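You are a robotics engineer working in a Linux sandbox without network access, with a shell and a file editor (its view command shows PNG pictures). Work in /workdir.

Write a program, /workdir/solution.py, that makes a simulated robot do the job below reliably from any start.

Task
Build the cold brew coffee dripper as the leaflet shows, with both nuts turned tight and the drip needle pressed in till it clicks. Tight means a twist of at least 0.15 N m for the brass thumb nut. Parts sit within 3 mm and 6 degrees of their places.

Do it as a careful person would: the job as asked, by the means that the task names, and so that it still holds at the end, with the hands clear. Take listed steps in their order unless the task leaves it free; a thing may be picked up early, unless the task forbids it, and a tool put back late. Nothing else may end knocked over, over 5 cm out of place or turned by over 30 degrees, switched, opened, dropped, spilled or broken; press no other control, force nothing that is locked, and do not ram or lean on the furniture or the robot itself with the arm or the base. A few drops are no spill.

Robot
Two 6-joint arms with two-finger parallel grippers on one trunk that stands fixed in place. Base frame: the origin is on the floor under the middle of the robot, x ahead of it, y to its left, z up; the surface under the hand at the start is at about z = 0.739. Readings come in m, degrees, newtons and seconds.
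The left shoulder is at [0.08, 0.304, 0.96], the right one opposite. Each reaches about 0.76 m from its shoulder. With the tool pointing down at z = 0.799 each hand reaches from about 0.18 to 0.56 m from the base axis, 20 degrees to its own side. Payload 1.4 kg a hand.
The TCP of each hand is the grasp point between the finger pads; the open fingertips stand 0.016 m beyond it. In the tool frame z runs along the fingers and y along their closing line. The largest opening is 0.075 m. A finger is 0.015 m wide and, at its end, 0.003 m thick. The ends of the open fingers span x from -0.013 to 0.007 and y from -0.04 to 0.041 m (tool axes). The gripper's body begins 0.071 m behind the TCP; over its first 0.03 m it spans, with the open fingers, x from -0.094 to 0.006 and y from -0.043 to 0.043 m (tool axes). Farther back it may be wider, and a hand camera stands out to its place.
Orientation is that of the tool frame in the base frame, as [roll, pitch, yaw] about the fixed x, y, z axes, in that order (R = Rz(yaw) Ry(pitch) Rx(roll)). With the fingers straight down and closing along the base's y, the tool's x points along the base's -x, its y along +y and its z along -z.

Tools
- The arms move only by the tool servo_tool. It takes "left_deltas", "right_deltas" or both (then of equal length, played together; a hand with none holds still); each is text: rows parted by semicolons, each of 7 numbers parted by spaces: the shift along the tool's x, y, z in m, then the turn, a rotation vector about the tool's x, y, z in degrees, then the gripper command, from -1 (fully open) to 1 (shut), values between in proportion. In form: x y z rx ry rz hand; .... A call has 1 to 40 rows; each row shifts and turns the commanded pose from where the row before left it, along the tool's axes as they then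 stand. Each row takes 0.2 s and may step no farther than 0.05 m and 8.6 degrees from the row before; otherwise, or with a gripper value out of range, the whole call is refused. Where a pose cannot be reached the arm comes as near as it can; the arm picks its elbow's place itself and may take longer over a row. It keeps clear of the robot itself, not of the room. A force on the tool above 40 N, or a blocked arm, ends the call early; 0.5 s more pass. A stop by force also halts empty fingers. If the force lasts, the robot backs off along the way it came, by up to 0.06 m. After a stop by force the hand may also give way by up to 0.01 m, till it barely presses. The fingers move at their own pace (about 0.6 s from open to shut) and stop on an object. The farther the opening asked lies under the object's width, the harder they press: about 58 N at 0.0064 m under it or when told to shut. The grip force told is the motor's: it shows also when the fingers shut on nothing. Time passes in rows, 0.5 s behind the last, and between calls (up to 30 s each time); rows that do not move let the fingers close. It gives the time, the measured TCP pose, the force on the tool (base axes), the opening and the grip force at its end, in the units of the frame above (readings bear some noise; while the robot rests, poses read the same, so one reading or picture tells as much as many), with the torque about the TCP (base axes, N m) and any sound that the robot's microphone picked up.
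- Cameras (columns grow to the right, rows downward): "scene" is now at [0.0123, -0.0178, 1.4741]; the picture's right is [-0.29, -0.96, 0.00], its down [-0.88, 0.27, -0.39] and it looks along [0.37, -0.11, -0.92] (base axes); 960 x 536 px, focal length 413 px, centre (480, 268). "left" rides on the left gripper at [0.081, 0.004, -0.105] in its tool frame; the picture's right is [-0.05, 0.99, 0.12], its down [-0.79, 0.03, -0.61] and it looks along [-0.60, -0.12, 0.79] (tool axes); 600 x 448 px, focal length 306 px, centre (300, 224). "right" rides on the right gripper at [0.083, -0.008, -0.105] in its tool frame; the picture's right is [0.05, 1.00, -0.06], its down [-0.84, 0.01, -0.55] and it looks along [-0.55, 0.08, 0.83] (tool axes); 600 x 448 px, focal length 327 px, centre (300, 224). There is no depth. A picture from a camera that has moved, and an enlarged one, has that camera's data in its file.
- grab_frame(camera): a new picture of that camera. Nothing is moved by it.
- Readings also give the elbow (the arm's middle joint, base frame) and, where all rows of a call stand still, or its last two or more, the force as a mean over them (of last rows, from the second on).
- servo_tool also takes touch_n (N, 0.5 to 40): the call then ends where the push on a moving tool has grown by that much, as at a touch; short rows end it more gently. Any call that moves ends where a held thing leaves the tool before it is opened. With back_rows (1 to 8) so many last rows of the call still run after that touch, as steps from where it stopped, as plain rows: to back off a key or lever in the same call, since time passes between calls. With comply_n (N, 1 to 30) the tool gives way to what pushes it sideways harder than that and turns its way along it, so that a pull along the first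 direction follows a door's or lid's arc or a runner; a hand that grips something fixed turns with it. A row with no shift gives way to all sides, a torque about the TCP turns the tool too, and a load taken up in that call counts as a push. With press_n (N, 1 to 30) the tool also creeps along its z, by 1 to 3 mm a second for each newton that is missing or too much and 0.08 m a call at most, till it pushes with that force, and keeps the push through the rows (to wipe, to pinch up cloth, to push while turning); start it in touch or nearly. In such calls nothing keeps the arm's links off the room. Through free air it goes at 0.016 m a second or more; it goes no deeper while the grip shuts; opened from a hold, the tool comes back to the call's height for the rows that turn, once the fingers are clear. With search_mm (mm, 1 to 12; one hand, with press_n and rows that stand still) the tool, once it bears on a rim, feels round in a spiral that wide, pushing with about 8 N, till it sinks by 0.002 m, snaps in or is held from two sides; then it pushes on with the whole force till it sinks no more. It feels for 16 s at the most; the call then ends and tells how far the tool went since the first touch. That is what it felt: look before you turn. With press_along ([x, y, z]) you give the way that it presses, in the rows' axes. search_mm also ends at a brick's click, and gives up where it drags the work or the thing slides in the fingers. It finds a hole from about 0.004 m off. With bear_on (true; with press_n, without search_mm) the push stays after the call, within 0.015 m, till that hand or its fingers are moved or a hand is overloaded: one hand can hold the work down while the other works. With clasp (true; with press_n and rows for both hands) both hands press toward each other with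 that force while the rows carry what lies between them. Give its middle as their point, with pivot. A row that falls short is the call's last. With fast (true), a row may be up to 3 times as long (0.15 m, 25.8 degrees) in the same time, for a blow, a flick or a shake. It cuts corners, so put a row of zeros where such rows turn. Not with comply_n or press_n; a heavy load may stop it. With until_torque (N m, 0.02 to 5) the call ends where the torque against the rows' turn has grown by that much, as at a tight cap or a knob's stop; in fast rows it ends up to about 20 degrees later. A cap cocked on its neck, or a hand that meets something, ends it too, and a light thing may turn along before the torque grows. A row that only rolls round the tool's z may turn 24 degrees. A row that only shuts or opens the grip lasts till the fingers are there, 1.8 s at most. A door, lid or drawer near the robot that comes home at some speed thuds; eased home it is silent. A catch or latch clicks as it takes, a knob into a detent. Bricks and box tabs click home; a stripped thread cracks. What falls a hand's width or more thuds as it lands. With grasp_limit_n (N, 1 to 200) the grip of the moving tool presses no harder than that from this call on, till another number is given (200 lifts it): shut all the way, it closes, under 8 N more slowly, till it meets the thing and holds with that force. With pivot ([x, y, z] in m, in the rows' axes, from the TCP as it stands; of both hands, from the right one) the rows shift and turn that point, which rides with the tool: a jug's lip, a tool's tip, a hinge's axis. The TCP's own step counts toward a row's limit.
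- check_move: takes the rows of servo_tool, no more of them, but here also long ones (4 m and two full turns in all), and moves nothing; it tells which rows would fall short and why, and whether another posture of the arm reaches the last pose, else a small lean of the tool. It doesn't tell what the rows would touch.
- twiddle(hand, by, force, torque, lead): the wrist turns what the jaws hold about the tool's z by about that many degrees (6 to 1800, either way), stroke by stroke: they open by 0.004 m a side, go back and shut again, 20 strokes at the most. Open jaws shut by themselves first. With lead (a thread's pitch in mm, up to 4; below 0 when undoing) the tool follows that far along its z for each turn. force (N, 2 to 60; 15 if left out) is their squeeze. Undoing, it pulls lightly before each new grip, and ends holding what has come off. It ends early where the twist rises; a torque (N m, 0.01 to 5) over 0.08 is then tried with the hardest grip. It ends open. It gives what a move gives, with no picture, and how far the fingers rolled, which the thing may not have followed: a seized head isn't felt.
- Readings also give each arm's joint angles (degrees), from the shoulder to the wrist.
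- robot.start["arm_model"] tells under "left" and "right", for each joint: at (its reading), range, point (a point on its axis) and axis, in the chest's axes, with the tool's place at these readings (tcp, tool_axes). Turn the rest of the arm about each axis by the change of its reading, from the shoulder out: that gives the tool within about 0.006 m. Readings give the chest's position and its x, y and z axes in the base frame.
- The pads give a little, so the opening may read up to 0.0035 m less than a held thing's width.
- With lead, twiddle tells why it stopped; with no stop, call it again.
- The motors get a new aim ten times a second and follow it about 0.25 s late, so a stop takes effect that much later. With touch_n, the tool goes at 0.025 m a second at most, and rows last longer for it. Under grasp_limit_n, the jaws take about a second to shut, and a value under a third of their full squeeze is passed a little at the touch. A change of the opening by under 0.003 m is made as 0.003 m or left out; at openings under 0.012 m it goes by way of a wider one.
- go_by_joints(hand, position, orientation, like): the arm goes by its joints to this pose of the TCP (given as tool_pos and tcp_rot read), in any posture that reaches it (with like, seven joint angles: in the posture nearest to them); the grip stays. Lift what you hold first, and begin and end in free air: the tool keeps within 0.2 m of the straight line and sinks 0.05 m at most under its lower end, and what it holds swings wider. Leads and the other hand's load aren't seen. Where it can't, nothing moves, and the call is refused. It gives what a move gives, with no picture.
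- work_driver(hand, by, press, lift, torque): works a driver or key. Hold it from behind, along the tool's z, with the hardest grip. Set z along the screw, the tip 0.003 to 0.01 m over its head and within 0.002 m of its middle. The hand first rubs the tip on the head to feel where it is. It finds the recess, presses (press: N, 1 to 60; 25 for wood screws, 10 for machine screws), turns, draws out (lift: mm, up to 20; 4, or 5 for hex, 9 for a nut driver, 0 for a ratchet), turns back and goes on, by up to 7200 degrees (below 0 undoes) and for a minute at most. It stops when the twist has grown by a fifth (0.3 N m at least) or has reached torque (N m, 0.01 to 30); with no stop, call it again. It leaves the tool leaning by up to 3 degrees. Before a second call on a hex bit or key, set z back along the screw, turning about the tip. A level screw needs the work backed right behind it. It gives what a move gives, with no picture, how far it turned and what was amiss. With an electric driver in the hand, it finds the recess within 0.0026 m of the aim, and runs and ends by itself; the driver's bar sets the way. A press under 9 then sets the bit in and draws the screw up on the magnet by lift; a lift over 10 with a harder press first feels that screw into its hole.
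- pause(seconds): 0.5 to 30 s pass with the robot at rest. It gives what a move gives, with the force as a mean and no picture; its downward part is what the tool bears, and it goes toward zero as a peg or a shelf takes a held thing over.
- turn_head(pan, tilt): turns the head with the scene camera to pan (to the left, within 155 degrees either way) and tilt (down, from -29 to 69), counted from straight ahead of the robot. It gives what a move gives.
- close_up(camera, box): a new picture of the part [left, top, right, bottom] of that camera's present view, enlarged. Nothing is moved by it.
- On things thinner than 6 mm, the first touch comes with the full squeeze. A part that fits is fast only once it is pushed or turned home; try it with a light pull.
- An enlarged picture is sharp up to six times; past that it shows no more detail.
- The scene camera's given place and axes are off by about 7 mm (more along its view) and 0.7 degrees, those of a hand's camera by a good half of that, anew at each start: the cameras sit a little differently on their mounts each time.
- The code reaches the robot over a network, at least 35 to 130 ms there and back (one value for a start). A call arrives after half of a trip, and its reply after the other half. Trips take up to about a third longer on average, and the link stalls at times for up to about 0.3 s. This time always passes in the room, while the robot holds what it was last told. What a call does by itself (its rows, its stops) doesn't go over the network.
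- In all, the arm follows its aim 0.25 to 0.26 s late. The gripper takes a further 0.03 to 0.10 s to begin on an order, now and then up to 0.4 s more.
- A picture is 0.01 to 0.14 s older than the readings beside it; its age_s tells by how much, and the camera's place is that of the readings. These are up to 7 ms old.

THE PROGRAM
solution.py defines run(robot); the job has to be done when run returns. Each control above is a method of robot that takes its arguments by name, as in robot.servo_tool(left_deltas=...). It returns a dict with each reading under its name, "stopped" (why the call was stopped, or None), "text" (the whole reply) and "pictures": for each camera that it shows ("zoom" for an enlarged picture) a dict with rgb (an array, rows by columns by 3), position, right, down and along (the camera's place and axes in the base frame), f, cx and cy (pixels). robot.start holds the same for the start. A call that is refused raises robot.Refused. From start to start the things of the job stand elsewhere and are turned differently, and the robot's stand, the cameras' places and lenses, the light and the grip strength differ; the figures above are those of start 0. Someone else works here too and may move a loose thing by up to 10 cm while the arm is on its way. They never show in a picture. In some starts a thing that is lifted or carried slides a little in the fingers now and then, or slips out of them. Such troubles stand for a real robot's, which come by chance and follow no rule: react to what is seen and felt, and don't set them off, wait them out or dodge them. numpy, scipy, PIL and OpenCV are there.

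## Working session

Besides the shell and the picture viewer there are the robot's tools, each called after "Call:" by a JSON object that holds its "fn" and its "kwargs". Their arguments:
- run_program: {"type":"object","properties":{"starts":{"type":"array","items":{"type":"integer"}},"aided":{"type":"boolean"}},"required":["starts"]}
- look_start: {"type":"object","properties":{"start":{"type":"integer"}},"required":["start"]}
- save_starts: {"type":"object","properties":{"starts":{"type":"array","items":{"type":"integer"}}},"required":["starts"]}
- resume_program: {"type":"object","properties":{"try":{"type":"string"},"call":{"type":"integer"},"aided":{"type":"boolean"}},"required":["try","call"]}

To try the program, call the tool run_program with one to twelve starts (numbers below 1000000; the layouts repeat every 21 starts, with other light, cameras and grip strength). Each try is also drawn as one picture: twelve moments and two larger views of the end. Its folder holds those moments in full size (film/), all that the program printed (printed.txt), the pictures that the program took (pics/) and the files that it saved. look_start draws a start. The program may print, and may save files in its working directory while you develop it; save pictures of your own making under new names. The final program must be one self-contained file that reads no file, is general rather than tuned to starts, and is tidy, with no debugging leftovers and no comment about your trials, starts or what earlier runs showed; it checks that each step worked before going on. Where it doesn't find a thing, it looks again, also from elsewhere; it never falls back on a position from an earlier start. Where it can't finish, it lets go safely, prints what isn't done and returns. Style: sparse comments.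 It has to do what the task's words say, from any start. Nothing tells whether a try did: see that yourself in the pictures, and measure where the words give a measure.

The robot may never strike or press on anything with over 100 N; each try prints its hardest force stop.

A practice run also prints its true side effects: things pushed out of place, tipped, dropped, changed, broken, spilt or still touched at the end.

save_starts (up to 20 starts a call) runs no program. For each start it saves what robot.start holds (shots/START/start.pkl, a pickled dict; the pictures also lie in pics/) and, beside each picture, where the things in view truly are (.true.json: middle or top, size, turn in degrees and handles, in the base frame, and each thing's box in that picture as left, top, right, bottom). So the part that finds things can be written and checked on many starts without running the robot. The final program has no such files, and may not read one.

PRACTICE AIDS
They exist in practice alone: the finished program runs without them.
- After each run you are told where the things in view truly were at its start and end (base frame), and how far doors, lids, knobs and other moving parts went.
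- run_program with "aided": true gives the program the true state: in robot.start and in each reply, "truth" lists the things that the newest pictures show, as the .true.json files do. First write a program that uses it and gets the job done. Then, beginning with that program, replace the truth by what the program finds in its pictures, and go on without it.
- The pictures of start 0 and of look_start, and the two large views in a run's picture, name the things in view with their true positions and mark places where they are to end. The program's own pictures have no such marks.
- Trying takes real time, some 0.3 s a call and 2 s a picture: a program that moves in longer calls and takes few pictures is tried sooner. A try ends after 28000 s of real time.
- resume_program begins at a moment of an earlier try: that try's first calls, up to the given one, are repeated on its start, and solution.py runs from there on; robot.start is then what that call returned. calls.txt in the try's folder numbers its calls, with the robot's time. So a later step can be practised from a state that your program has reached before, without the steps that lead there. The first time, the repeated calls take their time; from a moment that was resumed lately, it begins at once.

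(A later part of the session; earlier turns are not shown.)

```bash
cd /workdir && cat src/c_shapes.py; cat tools/s.sh tools/env.sh tools/ed.py exp/main.py tools/build.py
```

```text
from b_kin import *


# ---------------------------------------------------------------- shapes

SLACK = 0.05 * MM


class Wall:
    """A convex outline, scaled along an upward profile of (size, height) corners in mm."""

    def __init__(self, outline, profile, centre=(0, 0), sharp=False):
        self.round = outline is None
        if self.round:
            a = np.arange(48) * np.pi / 24
            outline = np.c_[np.cos(a), np.sin(a)]
        self.outline = np.asarray(outline, float)
        self.profile = np.array(profile, float) * MM
        self.centre = np.array(centre, float) * MM
        self.sharp = sharp
        self.sides = np.roll(self.outline, -1, 0) - self.outline
        self.normals = unit(self.sides[:, ::-1] * (1, -1))
        self.offsets = np.sum(self.normals * self.outline, 1)

    def sizes_at(self, z):
        for (a, z0), (b, z1) in zip(self.profile, self.profile[1:]):
            if z0 < z < z1:
                return a, b
        return None

    def loop(self, size, z, step):
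        ends = np.cumsum(np.linalg.norm(self.sides, axis=1))
        count = 4 * max(6, int(ends[-1] * size / step / 4))
        at = (np.arange(count) + 0.5) * ends[-1] / count
        k = np.searchsorted(ends, at)
        along = unit(self.sides[k])
        xy = (self.outline[k] + self.sides[k] - along * (ends[k] - at)[:, None]) * size + self.centre
        return np.c_[xy, np.full(count, z), along, np.zeros(count)]

    def uprights(self, eye, step):
        """Upright edges: a sharp outline's corners, or else the two contours seen from the eye."""
        found = []
        to_eye = eye[:2] - self.centre
        for (a, z0), (b, z1) in zip(self.profile, self.profile[1:]):
            if z1 - z0 < 2.5 * MM:
                continue
            if self.sharp:
                spots = self.outline
            elif self.round:
                cos = (a + (b - a) * (eye[2] - z0) / (z1 - z0)) / (norm(to_eye) + 1e-9)
                if abs(cos) > 0.97:
                    continue
                angles = np.arctan2(to_eye[1], to_eye[0]) + np.arccos(cos) * np.array([-1, 1])
                spots = np.c_[np.cos(angles), np.sin(angles)]
            else:
                facing = self.normals @ to_eye > self.offsets * a
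                spots = self.outline[facing != np.roll(facing, 1)]
            count = max(2, int((z1 - z0) / step))
            t = (np.arange(count)[:, None] + 0.5) / count
            for spot in spots:
                low, high = np.r_[spot * a + self.centre, z0], np.r_[spot * b + self.centre, z1]
                found.append(np.c_[low + t * (high - low), np.tile(unit(high - low), (count, 1))])
        return found

    def outside(self, xy, size):
        """Signed distance of points from the outline."""
        if self.round:
            return np.linalg.norm(xy - self.centre, axis=-1) - size
        return np.max((xy - self.centre) @ self.normals.T - self.offsets * size, -1)

    def clip(self, start, way, size):
        """The stretch of each line that runs inside the outline."""
        start = start - self.centre
        if not self.round:
            return clip_planes(start, way, self.normals, self.offsets * size - SLACK)
        a, b = np.sum(way * way, 1) + 1e-15, np.sum(start * way, 1)
        root = b * b - a * (np.sum(start * start, 1) - (size - SLACK) ** 2)
        half = np.where(root > 0, np.sqrt(np.abs(root)), -1.0)
        return (-b - half) / a, (-b + half) / a


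def clip_planes(start, way, normals, offsets):
    rate = way @ normals.T
    rate[np.abs(rate) < 1e-12] = 1e-12
    t = (offsets - start @ normals.T) / rate
    return np.where(rate < 0, t, -np.inf).max(1), np.where(rate > 0, t, np.inf).min(1)


class Piece:
    """One outer wall less the walls of its holes."""

    def __init__(self, outer, *holes, clear=False, rings=(), step=2 * MM):
        self.outer, self.clear, self.step = outer, clear, step
        self.walls = (outer,) + holes
        loops = [w.loop(size, z, step) for w in self.walls for size, z in w.profile]
        loops += [outer.loop(outer.profile[-1, 0], z * MM, 2 * step) for z in rings]
        self.loops = np.vstack(loops)
        self.corners = np.vstack([np.c_[outer.outline * size + outer.centre, np.full(len(outer.outline), z)]
                                  for size, z in outer.profile])
        levels = np.unique(np.concatenate([w.profile[:, 1] for w in self.walls]))
        self.slabs = []
        for z0, z1 in zip(levels, levels[1:]):
            z = (z0 + z1) / 2
            self.slabs.append((z0, z1, outer.sizes_at(z), [(h, h.sizes_at(z)) for h in holes if h.sizes_at(z)]))

    def edges(self, eye):
        return np.vstack([self.loops] + [e for w in self.walls for e in w.uprights(eye, self.step)])

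    def hides(self, P, eye):
        hidden = np.zeros(len(P), bool)
        way = eye - P
        way[np.abs(way[:, 2]) < 1e-9, 2] = 1e-9
        for z0, z1, sizes, holes in () if self.clear else self.slabs:
            ta, tb = (z0 + SLACK - P[:, 2]) / way[:, 2], (z1 - SLACK - P[:, 2]) / way[:, 2]
            t0, t1 = self.outer.clip(P[:, :2], way[:, :2], min(sizes))
            t0 = np.maximum(np.maximum(t0, np.minimum(ta, tb)), 0)
            t1 = np.minimum(np.minimum(t1, np.maximum(ta, tb)), 1)
            k = np.flatnonzero((t1 > t0) & ~hidden)
            for hole, widths in holes:
                if len(k):
                    ends = [hole.outside(P[k, :2] + t[k, None] * way[k, :2], max(widths)) for t in (t0, t1)]
                    k = k[np.maximum(*ends) > SLACK]
            hidden[k] = True
        return hidden

    def distance(self, P):
        nearest = np.full(len(P), np.inf)
        for z0, z1, sizes, holes in self.slabs:
            aside = self.outer.outside(P[:, :2], max(sizes))
            for hole, widths in holes:
                aside = np.maximum(aside, -hole.outside(P[:, :2], min(widths)))
            above = np.maximum(z0 - P[:, 2], P[:, 2] - z1)
            nearest = np.minimum(nearest, np.where((aside > 0) & (above > 0), np.hypot(aside, above), np.maximum(aside, above)))
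        return nearest


class Domed(Piece):
    """A cylinder with a rounded top, of which only the contour shows."""

    def __init__(self, radius, side, height):
        super().__init__(turned((radius, 0), (radius, side), (0.7 * radius, height)), step=1.5 * MM)
        self.centre, self.axes = UP * side * MM, np.array([radius, radius, height - side]) * MM

    def edges(self, eye):
        edges, to_eye = super().edges(eye), (eye - self.centre) / self.axes
        across = unit(np.cross(to_eye, UP))
        axes, a = np.array([across, np.cross(across, unit(to_eye))]), np.linspace(0.1, np.pi - 0.1, 22)
        contour = to_eye / (to_eye @ to_eye) + np.c_[np.cos(a), np.sin(a)] @ axes
        along = unit(np.c_[-np.sin(a), np.cos(a)] @ axes * self.axes)
        return np.vstack([edges[edges[:, 2] < self.centre[2] - SLACK], np.c_[self.centre + contour * self.axes, along]])

    def hides(self, P, eye):
        return super().hides(P, eye) & ((P[:, 2] < self.centre[2]) | (np.linalg.norm((P - self.centre) / self.axes, axis=1) > 1.1))


class Solid:
    """The convex hull of corners in mm, with those of its edges that show well."""

    def __init__(self, corners, lines=()):
        self.corners = np.array(corners, float) * MM
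        planes = np.unique(ConvexHull(self.corners).equations.round(7), axis=0)
        self.normals, self.offsets = planes[:, :3], -planes[:, 3]
        rows = [np.zeros((0, 6))]
        for a, b, count in lines:
            a, b, t = np.multiply(a, MM), np.multiply(b, MM), (np.arange(count)[:, None] + 0.5) / count
            rows.append(np.c_[a + t * (b - a), np.tile(unit(b - a), (count, 1))])
        self.lines = np.vstack(rows)

    def edges(self, eye):
        return self.lines

    def hides(self, P, eye):
        t0, t1 = clip_planes(P, eye - P, self.normals, self.offsets - SLACK)
        return np.minimum(t1, 1) > np.maximum(t0, 0)

    def distance(self, P):
        return np.max(P @ self.normals.T - self.offsets, 1)


class Balls:
    def __init__(self, balls):
        self.centres, self.radii = balls[:, :3], balls[:, 3]
        self.corners = np.vstack([self.centres + np.outer(self.radii, 1.8 * d) for d in np.r_[np.eye(3), -np.eye(3)]])

    def hides(self, P, eye):
        way, to = P - eye, self.centres - eye
        length = np.linalg.norm(way, axis=1, keepdims=True)
        along = way @ to.T / length
        return np.any((np.sum(to * to, 1) - along ** 2 < self.radii ** 2) & (along > 0) & (along < length), 1)

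    def distance(self, P):
        return np.min(np.linalg.norm(P[:, None] - self.centres, axis=2) - self.radii, 1)


class Shape:
    """A union of pieces, with its origin in the middle of its foot."""

    def __init__(self, *pieces):
        self.pieces = pieces
        self.corners = np.vstack([p.corners for p in pieces])
        self.low, self.high = self.corners.min(0), self.corners.max(0)
        self.height = self.high[2]
        self.radius = np.linalg.norm(self.corners[:, :2], axis=1).max()
        self.middle = (self.low + self.high) / 2
        self.reach = np.linalg.norm(self.corners - self.middle, axis=1).max()

    def edges(self, eye):
        """Rows of point and direction along every edge."""
        return np.vstack([p.edges(eye) for p in self.pieces])

    def hides(self, P, eye):
        way, to = unit(P - eye), self.middle - eye
        near = np.flatnonzero(to @ to - (way @ to) ** 2 < self.reach ** 2)
        hidden = np.zeros(len(P), bool)
        for piece in self.pieces if len(near) else ():
            hidden[near] |= piece.hides(P[near], eye)
        return hidden

    def distance(self, P):
        return np.min([p.distance(P) for p in self.pieces], 0)

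    @cached_property
    def skin(self):
        """Points spread over the surface."""
        counts = np.minimum(np.ceil((self.high - self.low) / (1.5 * MM)).astype(int) + 1, 70)
        axes = [np.linspace(a, b, n) for a, b, n in zip(self.low, self.high, counts)]
        P = np.stack(np.meshgrid(*axes), -1).reshape(-1, 3)
        P = P[np.random.default_rng(0).permutation(len(P))[:30000]]
        inner = np.all([self.distance(P + d * 1.6 * MM) < 1e-6 for d in np.r_[np.eye(3), -np.eye(3)]], 0)
        P = np.vstack([self.corners, P[(self.distance(P) < 1e-6) & ~inner]])
        return P[np.unique(np.round(P / (10 * MM)), axis=0, return_index=True)[1]]


def turned(*profile):
    return Wall(None, profile)


def square(*profile, x=0):
    return Wall([(1, -1), (1, 1), (-1, 1), (-1, -1)], profile, (x, 0), sharp=True)


def block(length, width, height, y=0):
    outline = np.array([(1, -1), (1, 1), (-1, 1), (-1, -1)]) * (length / 2, width / 2)
    return Piece(Wall(outline, [(1, 0), (1, height)], (0, y), sharp=True), step=4 * MM)


def plate(discs, height, facets):
    a = np.arange(facets) * 2 * np.pi / facets
    points = np.vstack([np.c_[x + r * np.cos(a), y + r * np.sin(a)] for x, y, r in discs])
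    return Wall(points[ConvexHull(points).vertices], [(1, 0), (1, height)])


SPAN = 72
SHAPES = {
    'base': Shape(Piece(plate([(x, y, 14) for x in (-86, 86) for y in (-48, 48)], 26, 16),
                        turned((30.5, 12), (30.5, 25), (31.5, 26)),
                        *[square((6.3, 12), (6.3, 25), (7.3, 26), x=x) for x in (-SPAN, SPAN)], step=3 * MM)),
    'shelf': Shape(Piece(plate([(0, 0, 36), (SPAN, 0, 17), (-SPAN, 0, 17)], 10, 24),
                         turned((22.5, 0), (22.5, 9), (23.5, 10)),
                         *[square((6.4, 0), (6.4, 9), (7.4, 10), x=x) for x in (-SPAN, SPAN)], step=3 * MM)),
    'cup': Shape(Piece(turned((29, 0), (30, 1), (30, 31.8)), turned((26.6, 4), (26.6, 31), (27.6, 31.8)))),
    'beaker': Shape(Piece(turned((24.2, 0), (26, 2), (26, 84.7)), turned((23, 4), (23, 84.7)),
                          clear=True, rings=(35, 47, 59, 71))),
    'funnel': Shape(Piece(turned((20.4, 0), (22.4, 2), (22.4, 8), (28, 8), (28, 22.7)),
                          turned((2.7, 0), (2.7, 3), (19.2, 3), (19.2, 11), (25, 15), (25.3, 22.7)))),
    'long': Shape(Piece(square((5, 0), (6, 1), (6, 13), (11, 13), (11, 132), (6, 132), (6, 154), (5, 155)), step=3 * MM)),
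    'amber': Shape(Piece(turned((20.2, 0), (22, 2), (22, 28), (27, 28), (27, 62.7)),
                         turned((18.8, 4), (18.8, 31), (24, 34), (24, 62.7)), clear=True)),
    'filter': Shape(Piece(turned((17, 0), (18, 1), (18, 4), (2, 4), (2, 37), (6, 39), (6, 49), (5, 50)))),
    'dish': Shape(Piece(turned((22, 0), (23.4, 1.5), (23.4, 6), (28, 6), (28, 17.7)),
                        turned((20.3, 2.6), (20.3, 9), (25.6, 12), (25.6, 17.7)))),
    'short': Shape(Piece(square((11, 0), (11, 70), (6, 70), (6, 77.5), (5, 78.7))),
                   Piece(turned((3, 78.7), (3, 89), (2, 90)))),
    'nut': Shape(Domed(12.2, 10.5, 16)),
    'flask': Shape(Piece(turned((20.2, 0), (22, 2), (22, 22), (30, 22), (30, 76.6)),
                         turned((19, 3), (19, 25), (27, 28), (27, 76.6)), clear=True, rings=(35.7, 46, 56.5, 67)),
                   Piece(turned((7.8, 3), (7.8, 16)), turned((3, 3), (3, 12), (6, 16)))),
    'needle': Shape(Piece(turned((1.5, 0), (3, 2), (3, 80.5), (6.3, 80.5), (6.3, 98), (4.4, 100)))),
    'lid': Shape(Piece(turned((24.8, 0), (26.4, 1.6), (26.4, 6), (30, 6), (30, 15), (29, 16)),
                       turned((9.2, 0), (7.7, 1.4), (7.7, 16)))),
    'rack': Shape(block(220, 60, 18.8)),
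    'rest': Shape(block(184, 10.5, 15.5, -40), block(184, 10.5, 15.5, 40), block(10.5, 69.5, 6)),
    'leaflet': Shape(Solid([(x, y, z) for y in (-226, 226) for x, z in ((-2, 0), (156, 274), (175, 0))])),
}
#!/bin/bash
# short log of runs
for d in "$@"; do echo "## $d"; grep -v -E ' find |sight#|settle|lined up|truth| down | home ' $d/say.txt | cut -c1-150; grep truth $d/say.txt | tail -1; done
export OMP_NUM_THREADS=1 OPENBLAS_NUM_THREADS=1
def sub(f,*pairs):
    f='/workdir/'+f;s=open(f).read()
    for a,b in pairs:
        assert s.count(a)==1,(f,a,s.count(a))
        s=s.replace(a,b)
    open(f,'w').write(s)
def cut(f,a,b,new):
    """replace from marker a up to (not including) marker b; b=None -> end"""
    f='/workdir/'+f;s=open(f).read();assert s.count(a)==1,(f,a,s.count(a));i=s.index(a);j=len(s) if b is None else s.index(b,i+1)
    open(f,'w').write(s[:i]+new+s[j:])
import sys; sys.path.insert(0,'/workdir/src')
import k_build, dev, traceback
dev.LIMIT=5400
def run(robot):
    try: k_build.run(robot)
    except dev.Done: pass
    except Exception: dev.note(traceback.format_exc());print(traceback.format_exc()[-600:])
"""src/*.py -> one file without the DEV lines"""
import glob,re,sys
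out=['"""Builds the cold brew coffee dripper: finds its parts by their edges in the pictures and fits them in the leaflet\'s order."""\n']
for f in sorted(glob.glob('/workdir/src/?_*.py'),key=lambda f:f.replace('c_body','c_z')):
    L=[l for l in open(f).read().splitlines() if not l.endswith('# DEV') and not re.match(r'from [a-z]_\w+ import \*',l)]
    out.append('\n'.join(L).strip('\n')+'\n\n')
s='\n'.join(out).rstrip()+'\n'
compile(s,'solution.py','exec');open(sys.argv[1] if len(sys.argv)>1 else '/workdir/solution.py','w').write(s);print(len(s.splitlines()),'lines')
```

```bash
cd /workdir && grep -n "checkpoint" runs/029_start12/say.txt | cut -c1-170; echo; awk '/checkpoint 12/,/checkpoint 13/' runs/029_start12/say.txt | grep -v -E 'settle|lined up| down ' | cut -c1-260
```

```text
30:25/48/66 == checkpoint 0 s 1.0152 table 0.7370 real 66 cpu 16 {'servo_tool': 35, 'turn_head': 1, 'pause': 1, 'grab_frame': 7, 'close_up': 6}
53:52/78/118 == checkpoint 1 s 1.0149 table 0.7378 real 118 cpu 18 {'servo_tool': 74, 'turn_head': 1, 'pause': 1, 'grab_frame': 7, 'close_up': 17}
76:79/113/174 == checkpoint 2 s 1.0149 table 0.7376 real 174 cpu 20 {'servo_tool': 117, 'turn_head': 1, 'pause': 1, 'grab_frame': 7, 'close_up': 28}
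92:99/139/220 == checkpoint 3 s 1.0147 table 0.7376 real 220 cpu 22 {'servo_tool': 153, 'turn_head': 1, 'pause': 1, 'grab_frame': 7, 'close_up': 36}
115:126/178/282 == checkpoint 4 s 1.0135 table 0.7378 real 282 cpu 25 {'servo_tool': 204, 'turn_head': 1, 'pause': 1, 'grab_frame': 7, 'close_up': 45}
136:151/212/343 == checkpoint 5 s 1.0133 table 0.7377 real 343 cpu 27 {'servo_tool': 253, 'turn_head': 1, 'pause': 1, 'grab_frame': 7, 'close_up': 55}
157:176/243/397 == checkpoint 6 s 1.0128 table 0.7382 real 397 cpu 29 {'servo_tool': 295, 'turn_head': 1, 'pause': 1, 'grab_frame': 7, 'close_up': 64}
184:215/310/504 == checkpoint 7 s 1.0124 table 0.7383 real 504 cpu 39 {'servo_tool': 382, 'turn_head': 1, 'pause': 1, 'grab_frame': 7, 'close_up': 75}
206:241/346/561 == checkpoint 8 s 1.0127 table 0.7384 real 561 cpu 42 {'servo_tool': 428, 'turn_head': 1, 'pause': 1, 'grab_frame': 7, 'close_up': 82}
225:264/379/627 == checkpoint 9 s 1.0126 table 0.7385 real 627 cpu 45 {'servo_tool': 483, 'turn_head': 1, 'pause': 1, 'grab_frame': 7, 'close_up': 90}
242:285/408/685 == checkpoint 10 s 1.0124 table 0.7385 real 685 cpu 47 {'servo_tool': 533, 'turn_head': 1, 'pause': 1, 'grab_frame': 7, 'close_up': 96}
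259:306/436/743 == checkpoint 11 s 1.0123 table 0.7385 real 743 cpu 49 {'servo_tool': 583, 'turn_head': 1, 'pause': 1, 'grab_frame': 7, 'close_up': 103}
279:329/469/800 == checkpoint 12 s 1.0125 table 0.7384 real 800 cpu 51 {'servo_tool': 633, 'turn_head': 1, 'pause': 1, 'grab_frame': 7, 'close_up': 109}
373:442/692/1450 == checkpoint 13 s 1.0126 table 0.7381 real 1450 cpu 58 {'servo_tool': 1253, 'turn_head': 1, 'pause': 1, 'grab_frame': 7, 'close_up': 126, 'go_by_joints'
445:534/884/2032 == checkpoint 14 s 1.0125 table 0.7382 real 2032 cpu 64 {'servo_tool': 1809, 'turn_head': 1, 'pause': 1, 'grab_frame': 7, 'close_up': 142, 'go_by_joints'
470:564/930/2095 == checkpoint 15 s 1.0129 table 0.7375 real 2095 cpu 68 {'servo_tool': 1861, 'turn_head': 1, 'pause': 1, 'grab_frame': 7, 'close_up': 149, 'go_by_joints'
502:603/983/2183 == checkpoint 16 s 1.0125 table 0.7374 real 2183 cpu 73 {'servo_tool': 1931, 'turn_head': 1, 'pause': 2, 'grab_frame': 8, 'close_up': 160, 'go_by_joints'

329/469/800 == checkpoint 12 s 1.0125 table 0.7384 real 800 cpu 51 {'servo_tool': 633, 'turn_head': 1, 'pause': 1, 'grab_frame': 7, 'close_up': 109}
329/469/800    truth s 1.015 [0.305, 0.124, 0.751] -169 dish [0. 0.] [184.2 202. ] t0; filter [0. 1.] [131.  180.3] t0; glass [0. 1.] [127.1 190.1] t0; funnel [ 1. -0.] [ 92.6 115.3] t0; beaker [ 1. -0.] [ 15.8 100.5] t0; cup [0. 0.] [11.8 44.3] t0; shelf [0. 
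329/469/801 plan nut 1.82 right [8. 43. 101. 14. -6. -14.] lean 24 24 home
333/479/811     sight#109 nut 0.82 0.85/59 0.91/61 z2 1 d [0.18 -0.16 0.09]
337/486/817  gap 23.8 24.7 [-0.27 1.21 0.65]
341/494/832     sight#110 short,shelf,short,dish,shelf 0.75 0.72 0.71/669 0.82/278 z2 14 d [-1.75 -1.35 -2.01]
341/494/832     sight#111 nut 0.80 0.92/46 0.94/8 z2 1 d [-0.1 -0.73 -0.71]
345/497/840     sight#112 short,shelf,short,dish,shelf 0.75 0.70/536 0.85/222 z2 8 d [0.57 -0.52 0.63]
345/497/840     sight#113 nut 0.74 0.86/44 0.87/4 z2 2 d [-0.04 0.13 0. ]
348/500/847     sight#114 short,shelf,short,dish,shelf 0.76 0.72/585 0.83/244 z2 7 d [-1.08 0.46 0.4 ]
348/500/847     sight#115 nut 0.77 0.89/44 0.92/6 z2 1 d [0.03 0.07 0.04]
352/505/862     sight#116 short,shelf,short,dish,shelf 0.66 0.66 0.69/591 z2 4 d [-1.18 -0.9 -0.72]
352/505/863     sight#117 nut 0.64 0.71 0.84/59 z2 2 d [-0.78 -1.51 2.47]
352/505/863   seated True [-0.33 -0.63 2.29] 1.3
352/505/863 screw left lean 8 sweep 156
355/516/873     sight#118 short,shelf,short,dish,shelf 0.82 0.84/325 z2 5 d [0.34 1.33 -0.21]
355/516/873     sight#119 nut 0.68 0.68 0.78/59 z2 2 d [0.03 0.95 -0.08]
355/516/873   seated True [-0.2 -0.04 2.18] 2.02
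355/516/873    truth s 1.015 [0.305, 0.124, 0.751] -169 nut [72.  1.] [241.4 258.1] t0; dish [0. 0.] [184.2 202. ] t0; filter [0. 0.] [131.  180.3] t0; glass [0. 0.] [127.1 190.1] t0; funnel [ 1. -0.] [ 92.6 115.3] t0; beaker [ 1. -0.] [ 15.8 100.5] t0; cup [0
357/522/890   stroke 8.18 [0.03 -0.11 0.07] 24.4 [-0.24 2.07 -0.04]
359/529/915   stroke 7.75 [0.01 -0.1 0.05] 23.8 [0.12 2.28 0.15]
361/536/937   stroke 7.32 [0.05 -0.11 0.13] 24.6 [0.6 2.27 -0.01]
363/543/958   stroke 6.88 [0.01 -0.11 0.08] 24.9 [0.14 2.82 0.48]
365/550/979   stroke 6.45 [0.03 -0.13 0.09] 24.4 [0.27 2.93 0.36]
367/556/1001   stroke 6.02 [0.01 -0.06 0.05] 23.8 [0.27 2.81 -0.13]
369/563/1022   stroke 5.58 [0.04 -0.08 0.07] 24.6 [0.56 2.96 0.13]
371/570/1045   stroke 5.15 [0. -0.11 0.08] 24.9 [0.54 2.16 0.1 ]
373/576/1065   stroke 4.72 [0.04 -0.07 0.09] 24.6 [0.26 2.63 0.03]
375/583/1087   stroke 4.28 [0.03 -0.09 0.08] 23.8 [0.63 2.57 0.04]
377/590/1108   stroke 3.85 [0.03 -0.09 0.07] 24.4 [0.66 2.7 -0.09]
379/596/1127   stroke 3.42 [0. -0.1 0.03] 24.9 [0.33 2.58 -0.2 ]
381/603/1148   stroke 2.98 [0.02 -0.06 0.08] 24.9 [0.27 2.57 -0.09]
383/610/1168   stroke 2.55 [0.01 -0.07 0.09] 24.1 [0.39 2.64 0. ]
386/614/1175     sight#120 short,shelf,short,dish,shelf 0.57 0.76 0.81/281 z2 14 d [0.86 1.4 0.17]
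386/614/1175     sight#121 nut 0.65 0.65 0.78/59 z2 1 d [-0.26 -0.49 1.02]
386/614/1175   seated True [-0.53 -0.41 -2.93] 2.05
386/614/1175    truth s 1.015 [0.305, 0.124, 0.751] -169 nut [71.  0.] [235.5 252.2] t0; dish [ 1. -0.] [184.2 202. ] t0; filter [ 1. -0.] [131.  180.3] t0; glass [0. 1.] [127.1 190.1] t0; funnel [ 1. -0.] [ 92.6 115.3] t0; beaker [ 1. -0.] [ 15.8 100.5] t0; c
387/618/1193   stroke 3.07 [0.01 -0.06 0.09] 23.8 [-0. 1.02 -0.09]
389/625/1213   stroke 2.63 [-0.01 -0.08 0.07] 24.4 [-0.22 1.79 0.28]
392/629/1219     sight#122 short,shelf,short,dish,shelf 0.80 0.82/279 z2 2 d [0.36 0.1 0.17]
392/629/1219     sight#123 nut 0.70 0.67 0.80/59 z2 0 d [-0.06 -0.01 0.12]
392/629/1219   seated True [-0.48 -0.29 -3.67] 2.02
392/629/1219    truth s 1.015 [0.305, 0.124, 0.751] -169 nut [71.  0.] [235.5 251.2] t0; dish [ 1. -0.] [184.2 202. ] t0; filter [ 1. -0.] [131.  180.3] t0; glass [0. 1.] [127.1 190.1] t0; funnel [ 1. -0.] [ 92.6 115.3] t0; beaker [ 1. -0.] [ 15.8 100.5] t0; c
393/633/1238   stroke 2.33 [-0.01 -0.08 0.12] 24.9 [-0.68 1.28 0. ]
395/641/1268   stroke 1.9 [0.01 -0.12 0.19] 23.8 [-1.29 1.22 0.53]
397/646/1282 STOP stopped in row 5 (left hand): the torque grew by the amount asked; the commanded pose is now the measured one
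400/649/1295   tighten 0.0345 [0.08 0. 0.04] -166
401/650/1299   tighten -0.0122 [0.07 0.08 0.06] -167
402/651/1302   tighten 0.00523 [0.02 0.05 0.04] -168
403/652/1306   tighten 0.0154 [0.03 0.05 0.08] -169
404/653/1310   tighten 0.0693 [0.09 -0.05 0.14] -170
405/654/1315   tighten 0.0878 [0.06 -0.05 0.14] -171
406/655/1319   tighten 0.114 [0.07 -0.02 0.13] -172
407/656/1323   tighten 0.141 [0.12 -0.08 0.21] -173
408/657/1327   tighten 0.187 [0.1 -0.05 0.24] -174
409/658/1331   tighten 0.239 [0.05 -0.05 0.23] -175
410/659/1334   tighten 0.263 [0.06 0.04 0.29] -176
411/660/1338   tighten 0.238 [0.06 0. 0.32] -177
414/663/1346     sight#124 short,shelf,short,dish,shelf 0.74 0.78 0.83/278 z2 2 d [-0.02 -0.68 -0.02]
414/663/1346     sight#125 nut 0.65 0.63 0.74/59 z2 0 d [0.07 -0.26 0.14]
414/663/1346   seated True [-0.25 -0.04 -4.43] 1.99
414/663/1346    truth s 1.015 [0.305, 0.124, 0.751] -169 nut [72.  1.] [234.5 251.2] t0; dish [0. 1.] [184.2 202. ] t0; filter [0. 1.] [131.  180.3] t0; glass [0. 1.] [127.1 190.1] t0; funnel [ 1. -0.] [ 92.6 115.3] t0; beaker [ 1. -0.] [ 15.8 100.5] t0; cup [
416/671/1370   stroke 1.57 [0. -0.13 0.14] 23.8 [-0.82 1.49 0.09]
418/676/1383 STOP stopped in row 4 (left hand): the torque grew by the amount asked; the commanded pose is now the measured one
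421/679/1393   tighten 0.156 [0.04 -0.02 0.18] -160
422/680/1396   tighten 0.179 [0.05 -0.1 0.21] -161
423/681/1400   tighten 0.22 [0.09 -0.09 0.25] -162
424/682/1404   tighten 0.26 [0.02 -0.06 0.3 ] -163
425/683/1408   tighten 0.31 [0.06 -0.09 0.34] -164
428/684/1416     sight#126 shelf 0.44 0.46 0.67 0.76/170 0.75/44 z2 5 d [-0.33 -9.75 1.84]
428/684/1416   misfit 6.68 [1.71 0.29 -0. ]
428/684/1416    truth s 1.015 [0.305, 0.124, 0.751] -169 nut [73.  1.] [234.5 251.2] t1; dish [0. 7.] [183.3 203. ] t1; filter [-0.  5.] [131.  182.3] t1; glass [0. 6.] [127.1 191.1] t1; funnel [ 1. -0.] [ 92.6 115.3] t0; beaker [ 1. -0.] [ 15.8 100.5] t0; cup
429/686/1422   back -0.0166 [-0.05 0.04 -0.06]
432/687/1428     sight#127 shelf 0.46 0.71 0.78/159 0.76/31 z2 12 d [-1.62 7.04 -0.08]
432/687/1428   misfit 0.707 [2.09 0.73 -0. ]
432/687/1428    truth s 1.015 [0.305, 0.124, 0.751] -169 nut [73.  1.] [234.5 251.2] t1; dish [0. 2.] [184.2 202. ] t0; filter [0. 1.] [131.  181.3] t0; glass [0. 1.] [127.1 190.1] t0; funnel [ 1. -0.] [ 92.6 115.3] t0; beaker [ 1. -0.] [ 15.8 100.5] t0; cup [
433/688/1434   back 0.0014 [0. 0.06 -0.05]
436/689/1441     sight#128 shelf 0.76 0.79/168 0.79/35 z2 3 d [0.35 1. -0.49]
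436/689/1441   misfit 0.418 [1.78 0.5 -0. ]
436/689/1441    truth s 1.015 [0.305, 0.124, 0.751] -169 nut [72.  1.] [234.5 251.2] t0; dish [0. 2.] [183.3 202. ] t0; filter [0. 1.] [131.  180.3] t0; glass [0. 1.] [127.1 190.1] t0; funnel [ 1. -0.] [ 92.6 115.3] t0; beaker [ 1. -0.] [ 15.8 100.5] t0; cup [
440/692/1449     sight#129 short,shelf,short,dish,shelf 0.78 0.76 0.78/288 0.79/210 z2 23 d [-1.28 0.01 0.18]
440/692/1449     sight#130 nut 0.69 0.66 0.70/59 0.81/47 z2 1 d [0.35 0.11 0.15]
440/692/1449   seated True [0.12 -0.04 -4.71] 2.15
440/692/1449    truth s 1.015 [0.305, 0.124, 0.751] -169 nut [72.  0.] [234.5 251.2] t0; dish [0. 2.] [184.2 202. ] t0; filter [0. 1.] [131.  180.3] t0; glass [0. 1.] [127.1 190.1] t0; funnel [ 1. -0.] [ 92.6 115.3] t0; beaker [ 1. -0.] [ 15.8 100.5] t0; cup [
442/692/1450     sight#131 shelf 0.69 0.71 0.76/251 0.78/34 z2 2 d [-0.1 0.82 -0.43]
442/692/1450   misfit -1.11 [0.51 0.12 -0. ]
442/692/1450    truth s 1.015 [0.305, 0.124, 0.751] -169 nut [72.  0.] [234.5 251.2] t0; dish [0. 2.] [184.2 202. ] t0; filter [0. 1.] [131.  180.3] t0; glass [0. 1.] [127.1 190.1] t0; funnel [ 1. -0.] [ 92.6 115.3] t0; beaker [ 1. -0.] [ 15.8 100.5] t0; cup [
442/692/1450 == checkpoint 13 s 1.0126 table 0.7381 real 1450 cpu 58 {'servo_tool': 1253, 'turn_head': 1, 'pause': 1, 'grab_frame': 7, 'close_up': 126, 'go_by_joints': 7}
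```

```bash
cd /workdir && awk '/checkpoint 12/,0' runs/029_start16/say.txt | grep -v -E 'lined up| down ' | cut -c1-330 | head -70
```

```text
394/573/921 == checkpoint 12 s 1.0214 table 0.7359 real 921 cpu 55 {'servo_tool': 732, 'turn_head': 1, 'pause': 3, 'grab_frame': 13, 'close_up': 119}
394/573/921    truth s 1.020 [0.405, -0.024, 0.748] 155 dish [0. 0.] [183.3 202. ] t0; filter [0. 0.] [130.4 180.4] t0; glass [-0.  1.] [126.5 189.2] t0; funnel [-0. -2.] [ 92.2 115.7] t0; beaker [ 0. -1.] [ 15.7 100. ] t0; cup [0. 0.] [11.8 44.1] t0; shelf [0. 0.] [145.1 154.9] t0 y-1; shelf [-1. -0.] [224.5 234.3] t0 y-1; post
394/573/922 plan nut 2.2 right [-13. 63. 66. 22. -0. 0.] lean 31 31 home
397/580/929     sight#123 nut 0.85 0.89/60 0.96/43 z2 3 d [-0.25 2.03 -0.75]
399/583/932    settle [1.2 0.35 -0.14] 0.28 [0. 0. 0. 0. 0. 0.]
400/584/933  gap 24.3 24.9 [-1.07 1.16 0.79]
404/591/945     sight#124 short,shelf,short,dish,shelf 0.78 0.73/358 0.80/648 z2 7 d [-0.28 0.43 -1.07]
404/591/945     sight#125 nut 0.82 0.92/44 0.91/27 z2 1 d [-0.05 0.11 0.3 ]
408/594/951     sight#126 short,shelf,short,dish,shelf 0.80 0.77/290 0.80/593 z2 4 d [0.07 -0.03 0.96]
408/594/952     sight#127 nut 0.79 0.84/45 0.92/27 z2 5 d [0.09 0.17 -0.25]
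411/597/957     sight#128 short,shelf,short,dish,shelf 0.81 0.79/290 0.81/600 z2 4 d [-0.26 0.48 0.59]
411/597/957     sight#129 nut 0.80 0.88/45 0.91/27 z2 3 d [0.06 0.11 0.06]
416/602/972     sight#130 short,shelf,short,dish,shelf 0.76 0.68/381 0.78/703 z2 8 d [-0.69 0.2 -0.82]
416/602/973     sight#131 nut 0.80 0.84/60 0.91/40 z2 3 d [-0.54 -0.07 0.37]
416/602/973   seated True [-0.37 0.01 0.18] 0.0409
416/602/973 screw right lean 43 sweep 124
419/607/979     sight#132 short,shelf,short,dish,shelf 0.77 0.78 0.77/841 0.81/695 z2 20 d [-0.58 0.31 -0.44]
419/607/979     sight#133 nut 0.76 0.78/60 0.91/36 z2 2 d [-0.46 -0.17 0.07]
419/607/979   seated True [0.28 -0.18 0.25] 0.0598
419/607/979    truth s 1.020 [0.405, -0.024, 0.748] 155 nut [-71.   0.] [240.2 256.9] t0; dish [-0.  1.] [183.3 202. ] t0; filter [0. 0.] [130.4 180.4] t0; glass [-0.  1.] [126.5 189.2] t0; funnel [-0. -2.] [ 92.2 115.7] t0; beaker [ 0. -1.] [ 15.7 100. ] t0; cup [0. 0.] [11.8 44.1] t0; shelf [-1. -0.] [145.1 154.9] t0 y0; shelf
420/610/981    settle [0.5 -0.18 -0.65] 0.184 [0. 0. 0. 0. 0. 0.]
421/614/1002   stroke 6.25 [0.11 0.05 0.07] 25 [-0.61 1.2 -1.77]
423/622/1031   stroke 5.91 [0.12 0.01 0.09] 24.2 [1.48 0.88 -1.38]
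425/630/1062   stroke 5.56 [0.1 0.04 0.09] 24.6 [0.64 0.96 -1.99]
427/638/1095   stroke 5.22 [0.1 -0.02 0.09] 24.8 [0.67 0.35 -0.98]
429/645/1126   stroke 4.88 [0.13 0.05 0.11] 24.1 [0.22 0.12 -1.89]
431/652/1152   stroke 4.53 [0.09 -0.02 0.07] 24.8 [0.97 0.65 -1.08]
433/659/1182   stroke 4.19 [0.08 0.08 0.11] 24.4 [-0.01 -0.73 -0.66]
435/666/1213   stroke 3.84 [0.07 0.03 0.08] 24.3 [1.62 1.64 -1.77]
437/673/1248   stroke 3.5 [0.02 0. 0.08] 24.8 [2.5 -0.68 -1.37]
439/680/1283   stroke 3.15 [0.09 0.06 0.07] 24.2 [0.97 -0.42 -1.25]
441/688/1322   stroke 2.81 [0.09 0.03 0.11] 24.3 [0.96 0.69 -1.06]
445/692/1341     sight#134 short,shelf,short,dish,shelf 0.73 0.77 0.74 0.76/889 0.80/657 z2 44 d [0.88 1.56 -0.06]
445/692/1342     sight#135 nut 0.78 0.86/60 0.85/30 z2 9 d [0.87 0.27 0.58]
445/692/1342   seated True [-0.03 -0.43 -3.17] 0.0484
445/692/1342    truth s 1.020 [0.405, -0.024, 0.748] 155 nut [-72.   3.] [236.3 252.9] t1; dish [0. 2.] [183.3 202. ] t1; filter [0. 1.] [130.4 181.4] t1; glass [0. 2.] [126.5 190.2] t1; funnel [-0. -2.] [ 92.2 115.7] t0; beaker [ 0. -1.] [ 15.7 100. ] t0; cup [0. 0.] [11.8 44.1] t0; shelf [-0.  1.] [144.1 154.9] t1 y0; shelf [0
446/697/1360   stroke 2.83 [0.09 0.03 0.06] 24.8 [0.78 2.17 -1.2 ]
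450/701/1376     sight#136 short,shelf,short,dish,shelf 0.78 0.78 0.78/900 0.81/673 z2 17 d [0.56 0.13 -0.45]
450/701/1376     sight#137 nut 0.80 0.88/60 0.85/28 z2 2 d [-0.42 0.1 -0.16]
450/701/1376   seated True [-0.21 0.44 -3.6 ] 0.0469
450/701/1376    truth s 1.020 [0.405, -0.024, 0.748] 155 nut [-73.   1.] [236.3 252.9] t0; dish [0. 0.] [183.3 202. ] t0; filter [0. 0.] [130.4 180.4] t0; glass [0. 0.] [126.5 189.2] t0; funnel [-0. -2.] [ 92.2 115.7] t0; beaker [ 0. -1.] [ 15.7 100. ] t0; cup [0. 0.] [11.8 44.1] t0; shelf [0. 0.] [145.1 154.9] t0 y0; shelf [-1.
451/706/1393   stroke 2.4 [0.09 0.02 0.1 ] 23.9 [0.15 0.43 -1.4 ]
453/712/1424   stroke 2.06 [0.04 0. 0.1 ] 22.9 [2.14 -3.06 1.95]
455/718/1448   stroke 1.71 [0.05 0.02 0.08] 22.8 [4.69 -0.13 -0.06]
457/723/1467   stroke 1.37 [0.12 0.03 0.04] 22.8 [4.81 -0.12 -0.08]
459/733/1491   stroke 1.02 [0.09 0.05 0.09] 0 [0.87 0.1 -2.6 ]
462/737/1499 SETBACK Astray("the nut isn't on its stud")
471/744/1511 review base 1.17 0.493
471/744/1511 review nut 1.18 1
471/744/1511 review flask 1.04 1
471/744/1511 review needle 1.11 1
471/744/1511 review lid 1.18 1
471/744/1511 review rack 1.18 0.947
471/744/1511 review rest 1.06 1
471/744/1512 find nut 0.90 (0.72 1.00 0.91) [ 638. -124.] lying 0.89 (0.62 1.00 0.81) [ 638. -124.] lying 0.88 (0.59 0.96 0.90) [ 648. -122.] 0.87 (0.60 0.93 0.92) [ 636. -118.]
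473/749/1515     sight#138 needle,lid 0.83 0.85/262 z2 5 d [-0.4 0.03 0.18]
473/749/1516 find nut
475/752/1520     sight#139 shelf,base,shelf,long,long,short,short,dish 0.42 0.39 0.36 0.41/1740 z2 48 d [-0.62 0.08 1.2 ]
475/752/1520 find nut 0.95 (0.66 1.00 0.83) [ 380. -286.] 0.91 (0.71 1.00 0.69) [ 348. -168.] lying 0.91 (0.71 1.00 0.69) [ 352. -180.] lying 0.90 (0.61 1.00 0.83) [ 380. -298.]
477/757/1525     sight#140 base,long,needle,funnel,cup,lid 0.78 0.75 0.77/912 z2 14 d [-0.75 0.64 -0.37]
477/757/1526 find nut
480/765/1532     sight#141 shelf,base,shelf,long,long,short,short,dish 0.56 0.52 0.49 0.56/901 z2 33 d [-0.12 0.44 0.44]
480/765/1533 find nut 0.83 (0.88 0.56 0.24) [340. 106.] lying 0.74 (0.74 0.56 0.20) [340. 106.] lying 0.72 (0.68 1.00 0.23) [368. 268.] lying 0.71 (0.68 1.00 0.20) [364. 252.] lying
482/769/1537     sight#142 shelf,base,shelf,long,long,short,short,dish 0.47 0.43 0.41 0.46/1622 z2 91 d [-0.58 -0.38 1.36]
482/769/1537 find nut 0.74 (0.67 0.78 0.31) [672. 310.] 0.74 (0.66 0.85 0.30) [657. 306.] lying 0.73 (0.67 0.78 0.30) [680. 326.] 0.72 (0.63 0.78 0.35) [665. 318.] lying
484/774/1543     sight#143 shelf,base,shelf,long,long,short,short,dish 0.52 0.49 0.46 0.51/1591 z2 60 d [-0.72 0.31 -0.4 ]
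484/774/1543 find nut 0.87 (0.89 0.33 0.34) [648. -58.] lying 0.86 (0.95 0.30 0.32) [660. -58.] lying 0.85 (0.94 0.33 0.23) [620. -62.] lying 0.85 (0.93 0.22 0.51) [680. -46.]
485/779/1548 find nut 0.92 (0.65 0.96 0.93) [ 645. -122.] lying 0.90 (0.62 1.00 0.90) [ 648. -122.] 0.87 (0.57 1.00 0.91) [ 640. -130.] 0.87 (0.60 1.00 0.76) [ 636. -123.] lying
485/779/1549 plan nut 2.93 right [-16. 14. 151. 6. 22. 66.] lean 24 24 home
488/785/1554     sight#144 nut 0.81 0.86/59 0.94/29 z2 2 d [0.91 0.04 0.77]
```

```bash
cd /workdir && awk '/checkpoint 0/,/checkpoint 1 /' runs/029_start16/say.txt | grep -v -E 'lined up| down |review|truth' | cut -c1-200 | head -60; cat exp/mock.py
```

```text
25/48/65 == checkpoint 0 s 1.0101 table 0.7408 real 65 cpu 15 {'servo_tool': 35, 'turn_head': 1, 'pause': 1, 'grab_frame': 7, 'close_up': 5}
25/48/66 plan cup 5.81 left [0. 81. 34. 15. -14. -11.] lean 52 52 home
28/54/73     sight#7 cup 0.75 0.72 0.74/327 0.81/147 z2 20 d [10.47 -3.38 1.01]
30/58/76    settle [-2.5 -0.52 -4.87] 0.581 [0. 0. 0. 0. 0. 0.]
31/60/78    settle [-1.94 -0.1 -1.9 ] 0.399 [-0.01 0.03 -0.67 0.18 0.02 0.03]
32/62/80    settle [0.34 -0.14 -1.56] 0.323 [-0.07 0.47 -1.5 0.44 0.01 0.08]
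33/63/81  gap 0 60.6 [3.56 -0.48 1.5 ]
36/68/84 SETBACK Astray('the fingers missed the cup')
45/74/98 find cup 1.10 (0.76 1.00 0.94) [796. 274.] 0.76 (0.42 0.91 0.79) [776. 266.]
45/74/98 plan cup inf
45/74/99 plan cup 7.68 left [-1. 82. 37. 16. -22. -64.] lean 49.5 40 [0. 0. 1. 0.26 0.11 0.73]
48/82/107     sight#8 cup 0.74 0.74/328 0.79/132 z2 1 d [0.84 -0.86 0.5 ]
50/86/111    settle [0.75 0.7 1.46] 0.319 [0. 0. 0. 0. 0. 0.]
51/88/113    settle [1.59 0.04 1.6 ] 0.132 [-0.04 0.18 -0.24 0.29 -0.18 0. ]
52/90/115    settle [-0.2 -0.91 0.38] 0.0913 [-0.1 -0.47 1.41 -0.76 0.03 0.11]
53/91/116  gap 0 3.5 [2.88 -7.66 1.6 ]
56/95/120 SETBACK Astray('the fingers missed the cup')
65/102/133 find cup 1.11 (0.77 1.00 0.94) [808. 270.] 0.78 (0.50 0.92 0.58) [776. 258.]
65/102/133 plan cup inf
65/102/134 plan cup 9.22 left [-1. 83. 38. 13. 8. 78.] lean 47.5 20 [0. 0. 1. 0.26 0.11 0.73]
68/112/143     sight#9 cup 0.37 0.50 0.70/324 0.28/199 z2 15 d [11.19 -6.41 4.46]
70/115/146    settle [0.12 -0.24 0.4 ] 0.371 [0. 0. 0. 0. 0. 0.]
71/116/148  gap 3.5 3.5 [0.05 -1.09 0.72]
76/128/168     sight#10 cup 0.72 0.69 0.71/282 0.79/112 z2 29 d [0.2 1.55 -1.85]
79/134/175 plan cup 2.1 left [-49. 28. 124. 28. -1. -11.] lean 0 0 home
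82/137/180     sight#11 cup 0.76 0.73 0.75/356 0.83/164 z2 38 d [0.95 -1.45 4.56]
84/141/183    settle [0.09 -0.25 -0.04] 0.265 [0. 0. 0. 0. 0. 0.]
85/142/185  gap 59.6 61 [-0.12 -0.21 0.36]
89/148/197     sight#12 base 0.74 0.72 0.77/194 0.75/353 z2 17 d [-0.81 0.36 -4.19]
89/148/197     sight#13 cup 0.78 0.76 0.76/342 0.85/199 z2 22 d [-1.14 2.03 1. ]
93/151/204     sight#14 base 0.77 0.74 0.79/148 0.78/330 z2 15 d [2. -1.38 1.11]
93/151/204     sight#15 cup 0.54 0.78 0.79/340 0.86/192 z2 7 d [1.26 -1.49 1.21]
96/153/209     sight#16 base 0.76 0.79/198 0.76/345 z2 5 d [0.08 -0.53 -0.57]
96/153/209     sight#17 cup 0.81 0.80/341 0.87/190 z2 3 d [-0.12 0.18 0.09]
103/161/222     sight#18 base 0.78 0.81/282 0.78/347 z2 3 d [1. 0.33 -0.36]
103/161/222     sight#19 cup 0.80 0.79/329 0.88/169 z2 2 d [0.3 0.21 0.32]
103/161/222   seated True [0.25 0.15 0.19] 0.0129
103/161/222 == checkpoint 1 s 1.0210 table 0.7371 real 222 cpu 25 {'servo_tool': 150, 'turn_head': 1, 'pause': 3, 'grab_frame': 11, 'close_up': 33}
"""Kinematic stand-in for the robot, with perfect sight: tests planning and routing."""
import sys; sys.path[:0]=['/workdir/exp','/workdir/tools','/workdir/src']
from mkw import *
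from k_build import *
import dev,time,traceback
from scipy.spatial.transform import Rotation
class Fake:
    def __init__(s,w):
        s.w=w;s.T={h:a.read.copy() for h,a in w.arms.items()};s.g={h:.075 for h in SIDE};s.t=0;s.n=0;s.job=None;s.low=9
    def reply(s):
        r=dict(stopped=None,text='',heard='click' if max(abs(a.trim[1]) for a in s.w.arms.values())>.002 else '')
        for h in SIDE: r.update({h+'_tool_pos':s.T[h][:3,3].copy(),h+'_tcp_rot':Rotation.from_matrix(s.T[h][:3,:3]).as_euler('xyz',degrees=True),h+'_finger_gap':s.g[h],h+'_contact_force':[0,0,0],h+'_ft_torque':[0,0,0],h+'_joint angles':0})
        return r
    def servo_tool(s,**kw):
        s.n+=1;s.t+=.6
        if kw.get('grasp_limit_n')==12: return dict(s.reply(),stopped='torque')
        for h in SIDE:
            for row in kw[h+'_deltas'].split(';') if h+'_deltas' in kw else ():
                v=np.array(row.split(),float);assert norm(v[:3])<=.05 and norm(v[3:6])<=8.6*(3 if kw.get('fast') else 1) and abs(v[6])<=1
                s.T[h]=s.T[h]@frame(v[:3],rot(v[3:6]*DEG));s.g[h]=(1-v[6])*.0375;s.t+=.2
                if v[6]==1:
                    t=s.w.arms[h].load or min(s.w.known(),key=lambda t:9*(t.kind not in GRIPS)-.004*(t.kind=='nut')+t.shape.distance(apply(np.linalg.inv(t.place())@s.w.arms[h].stand()@s.T[h],[(0,y,.014) for y in (-.004,0,.004)])).min())
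                    s.g[h]=GRIPS[t.kind][0]*MM*s.w.scale-.001
                    if t.kind in HOLLOW and norm(apply(inv(t.pose())@s.w.arms[h].stand()@s.T[h],PADS)[:2])>.017: s.g[h]=.003
        return s.reply()
    def go_by_joints(s,**kw): return s.reply()
    class Refused(Exception): pass
    def pause(s,**kw): return s.reply()
class Mock(Builder):
    def __init__(s,lay):
        w=s.world=true_world(lay);s.robot=Fake(w);s.arms=list(w.arms.values());s.heard='';s.setbacks=0
        for a in s.arms: a.__class__=Arm;a.connect(s.call)
        s.base,s.built=w.one('base'),[]
        setup(s)
    def pictures(s,*a): return []
    def sight(s,*a,**k): return True
    def search(s):
        s.park(*s.arms)
        for t in s.world.things:
            if t.lost and t.last is not None: t.lay(t.last,np.zeros(6))
        if s.setbacks>2: raise KeyError('too many setbacks')
import os
def setup(j):
    w=j.world;dx=float(os.environ.get('DX',0))*MM;rng=np.random.default_rng(int(os.environ.get('SEED',0))+int(j.base.position[0]*1e5))
    for a in j.arms: w.belief.x[a.footing]=(dx,0,0,0,-1.2*DEG,0)
    for kind in os.environ.get('TOPPLE','').split():
        t=w.one(kind);S=toppled(kind,w.scale)
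        for _ in range(300):
            T=frame((rng.uniform(.25,.62),rng.uniform(-.5,.5),w.table),rz(rng.uniform(0,7)))@S[rng.integers(len(S))]
            P=apply(T,t.shape.skin*w.scale)
            if Room(w,j.arms[0],[t],True).gaps(with_radii(P,0.)).min()>.006 and w.inside_table(P).min()>0: break
        t.lay(T,np.zeros(6))
Arm.twisting=property(lambda s:.3)
def one(lay):
    dev.OUT=open(f'/tmp/mock_{lay}.txt','w');dev.checkpoint=lambda j:None;t0=time.time();j=Mock(lay);e=''
    try:
        for _ in STEPS: j.do_step()
        j.stand_back()
    except KeyError as x: e=str(x)
    except Setback as x: e=str(x)
    except Exception: e=traceback.format_exc()[-700:]
    txt=open(f'/tmp/mock_{lay}.txt').read().splitlines()
    return '%d built %d sim %.0f calls %d cpu %.0f %s'%(lay,len(j.built),j.robot.t,j.robot.n,time.time()-t0,e)+''.join('\n      '+l for l in dict.fromkeys(txt) if l.startswith(' plan') and 'home' not in l or 'SETBACK' in l or l.startswith(' plan') and float(l.split()[2])>9)
if __name__=='__main__':
    from multiprocessing import Pool
    with Pool(2) as P:
        for r in P.imap(one,[int(a) for a in sys.argv[1:]] or range(21)): print(r,flush=True)
```

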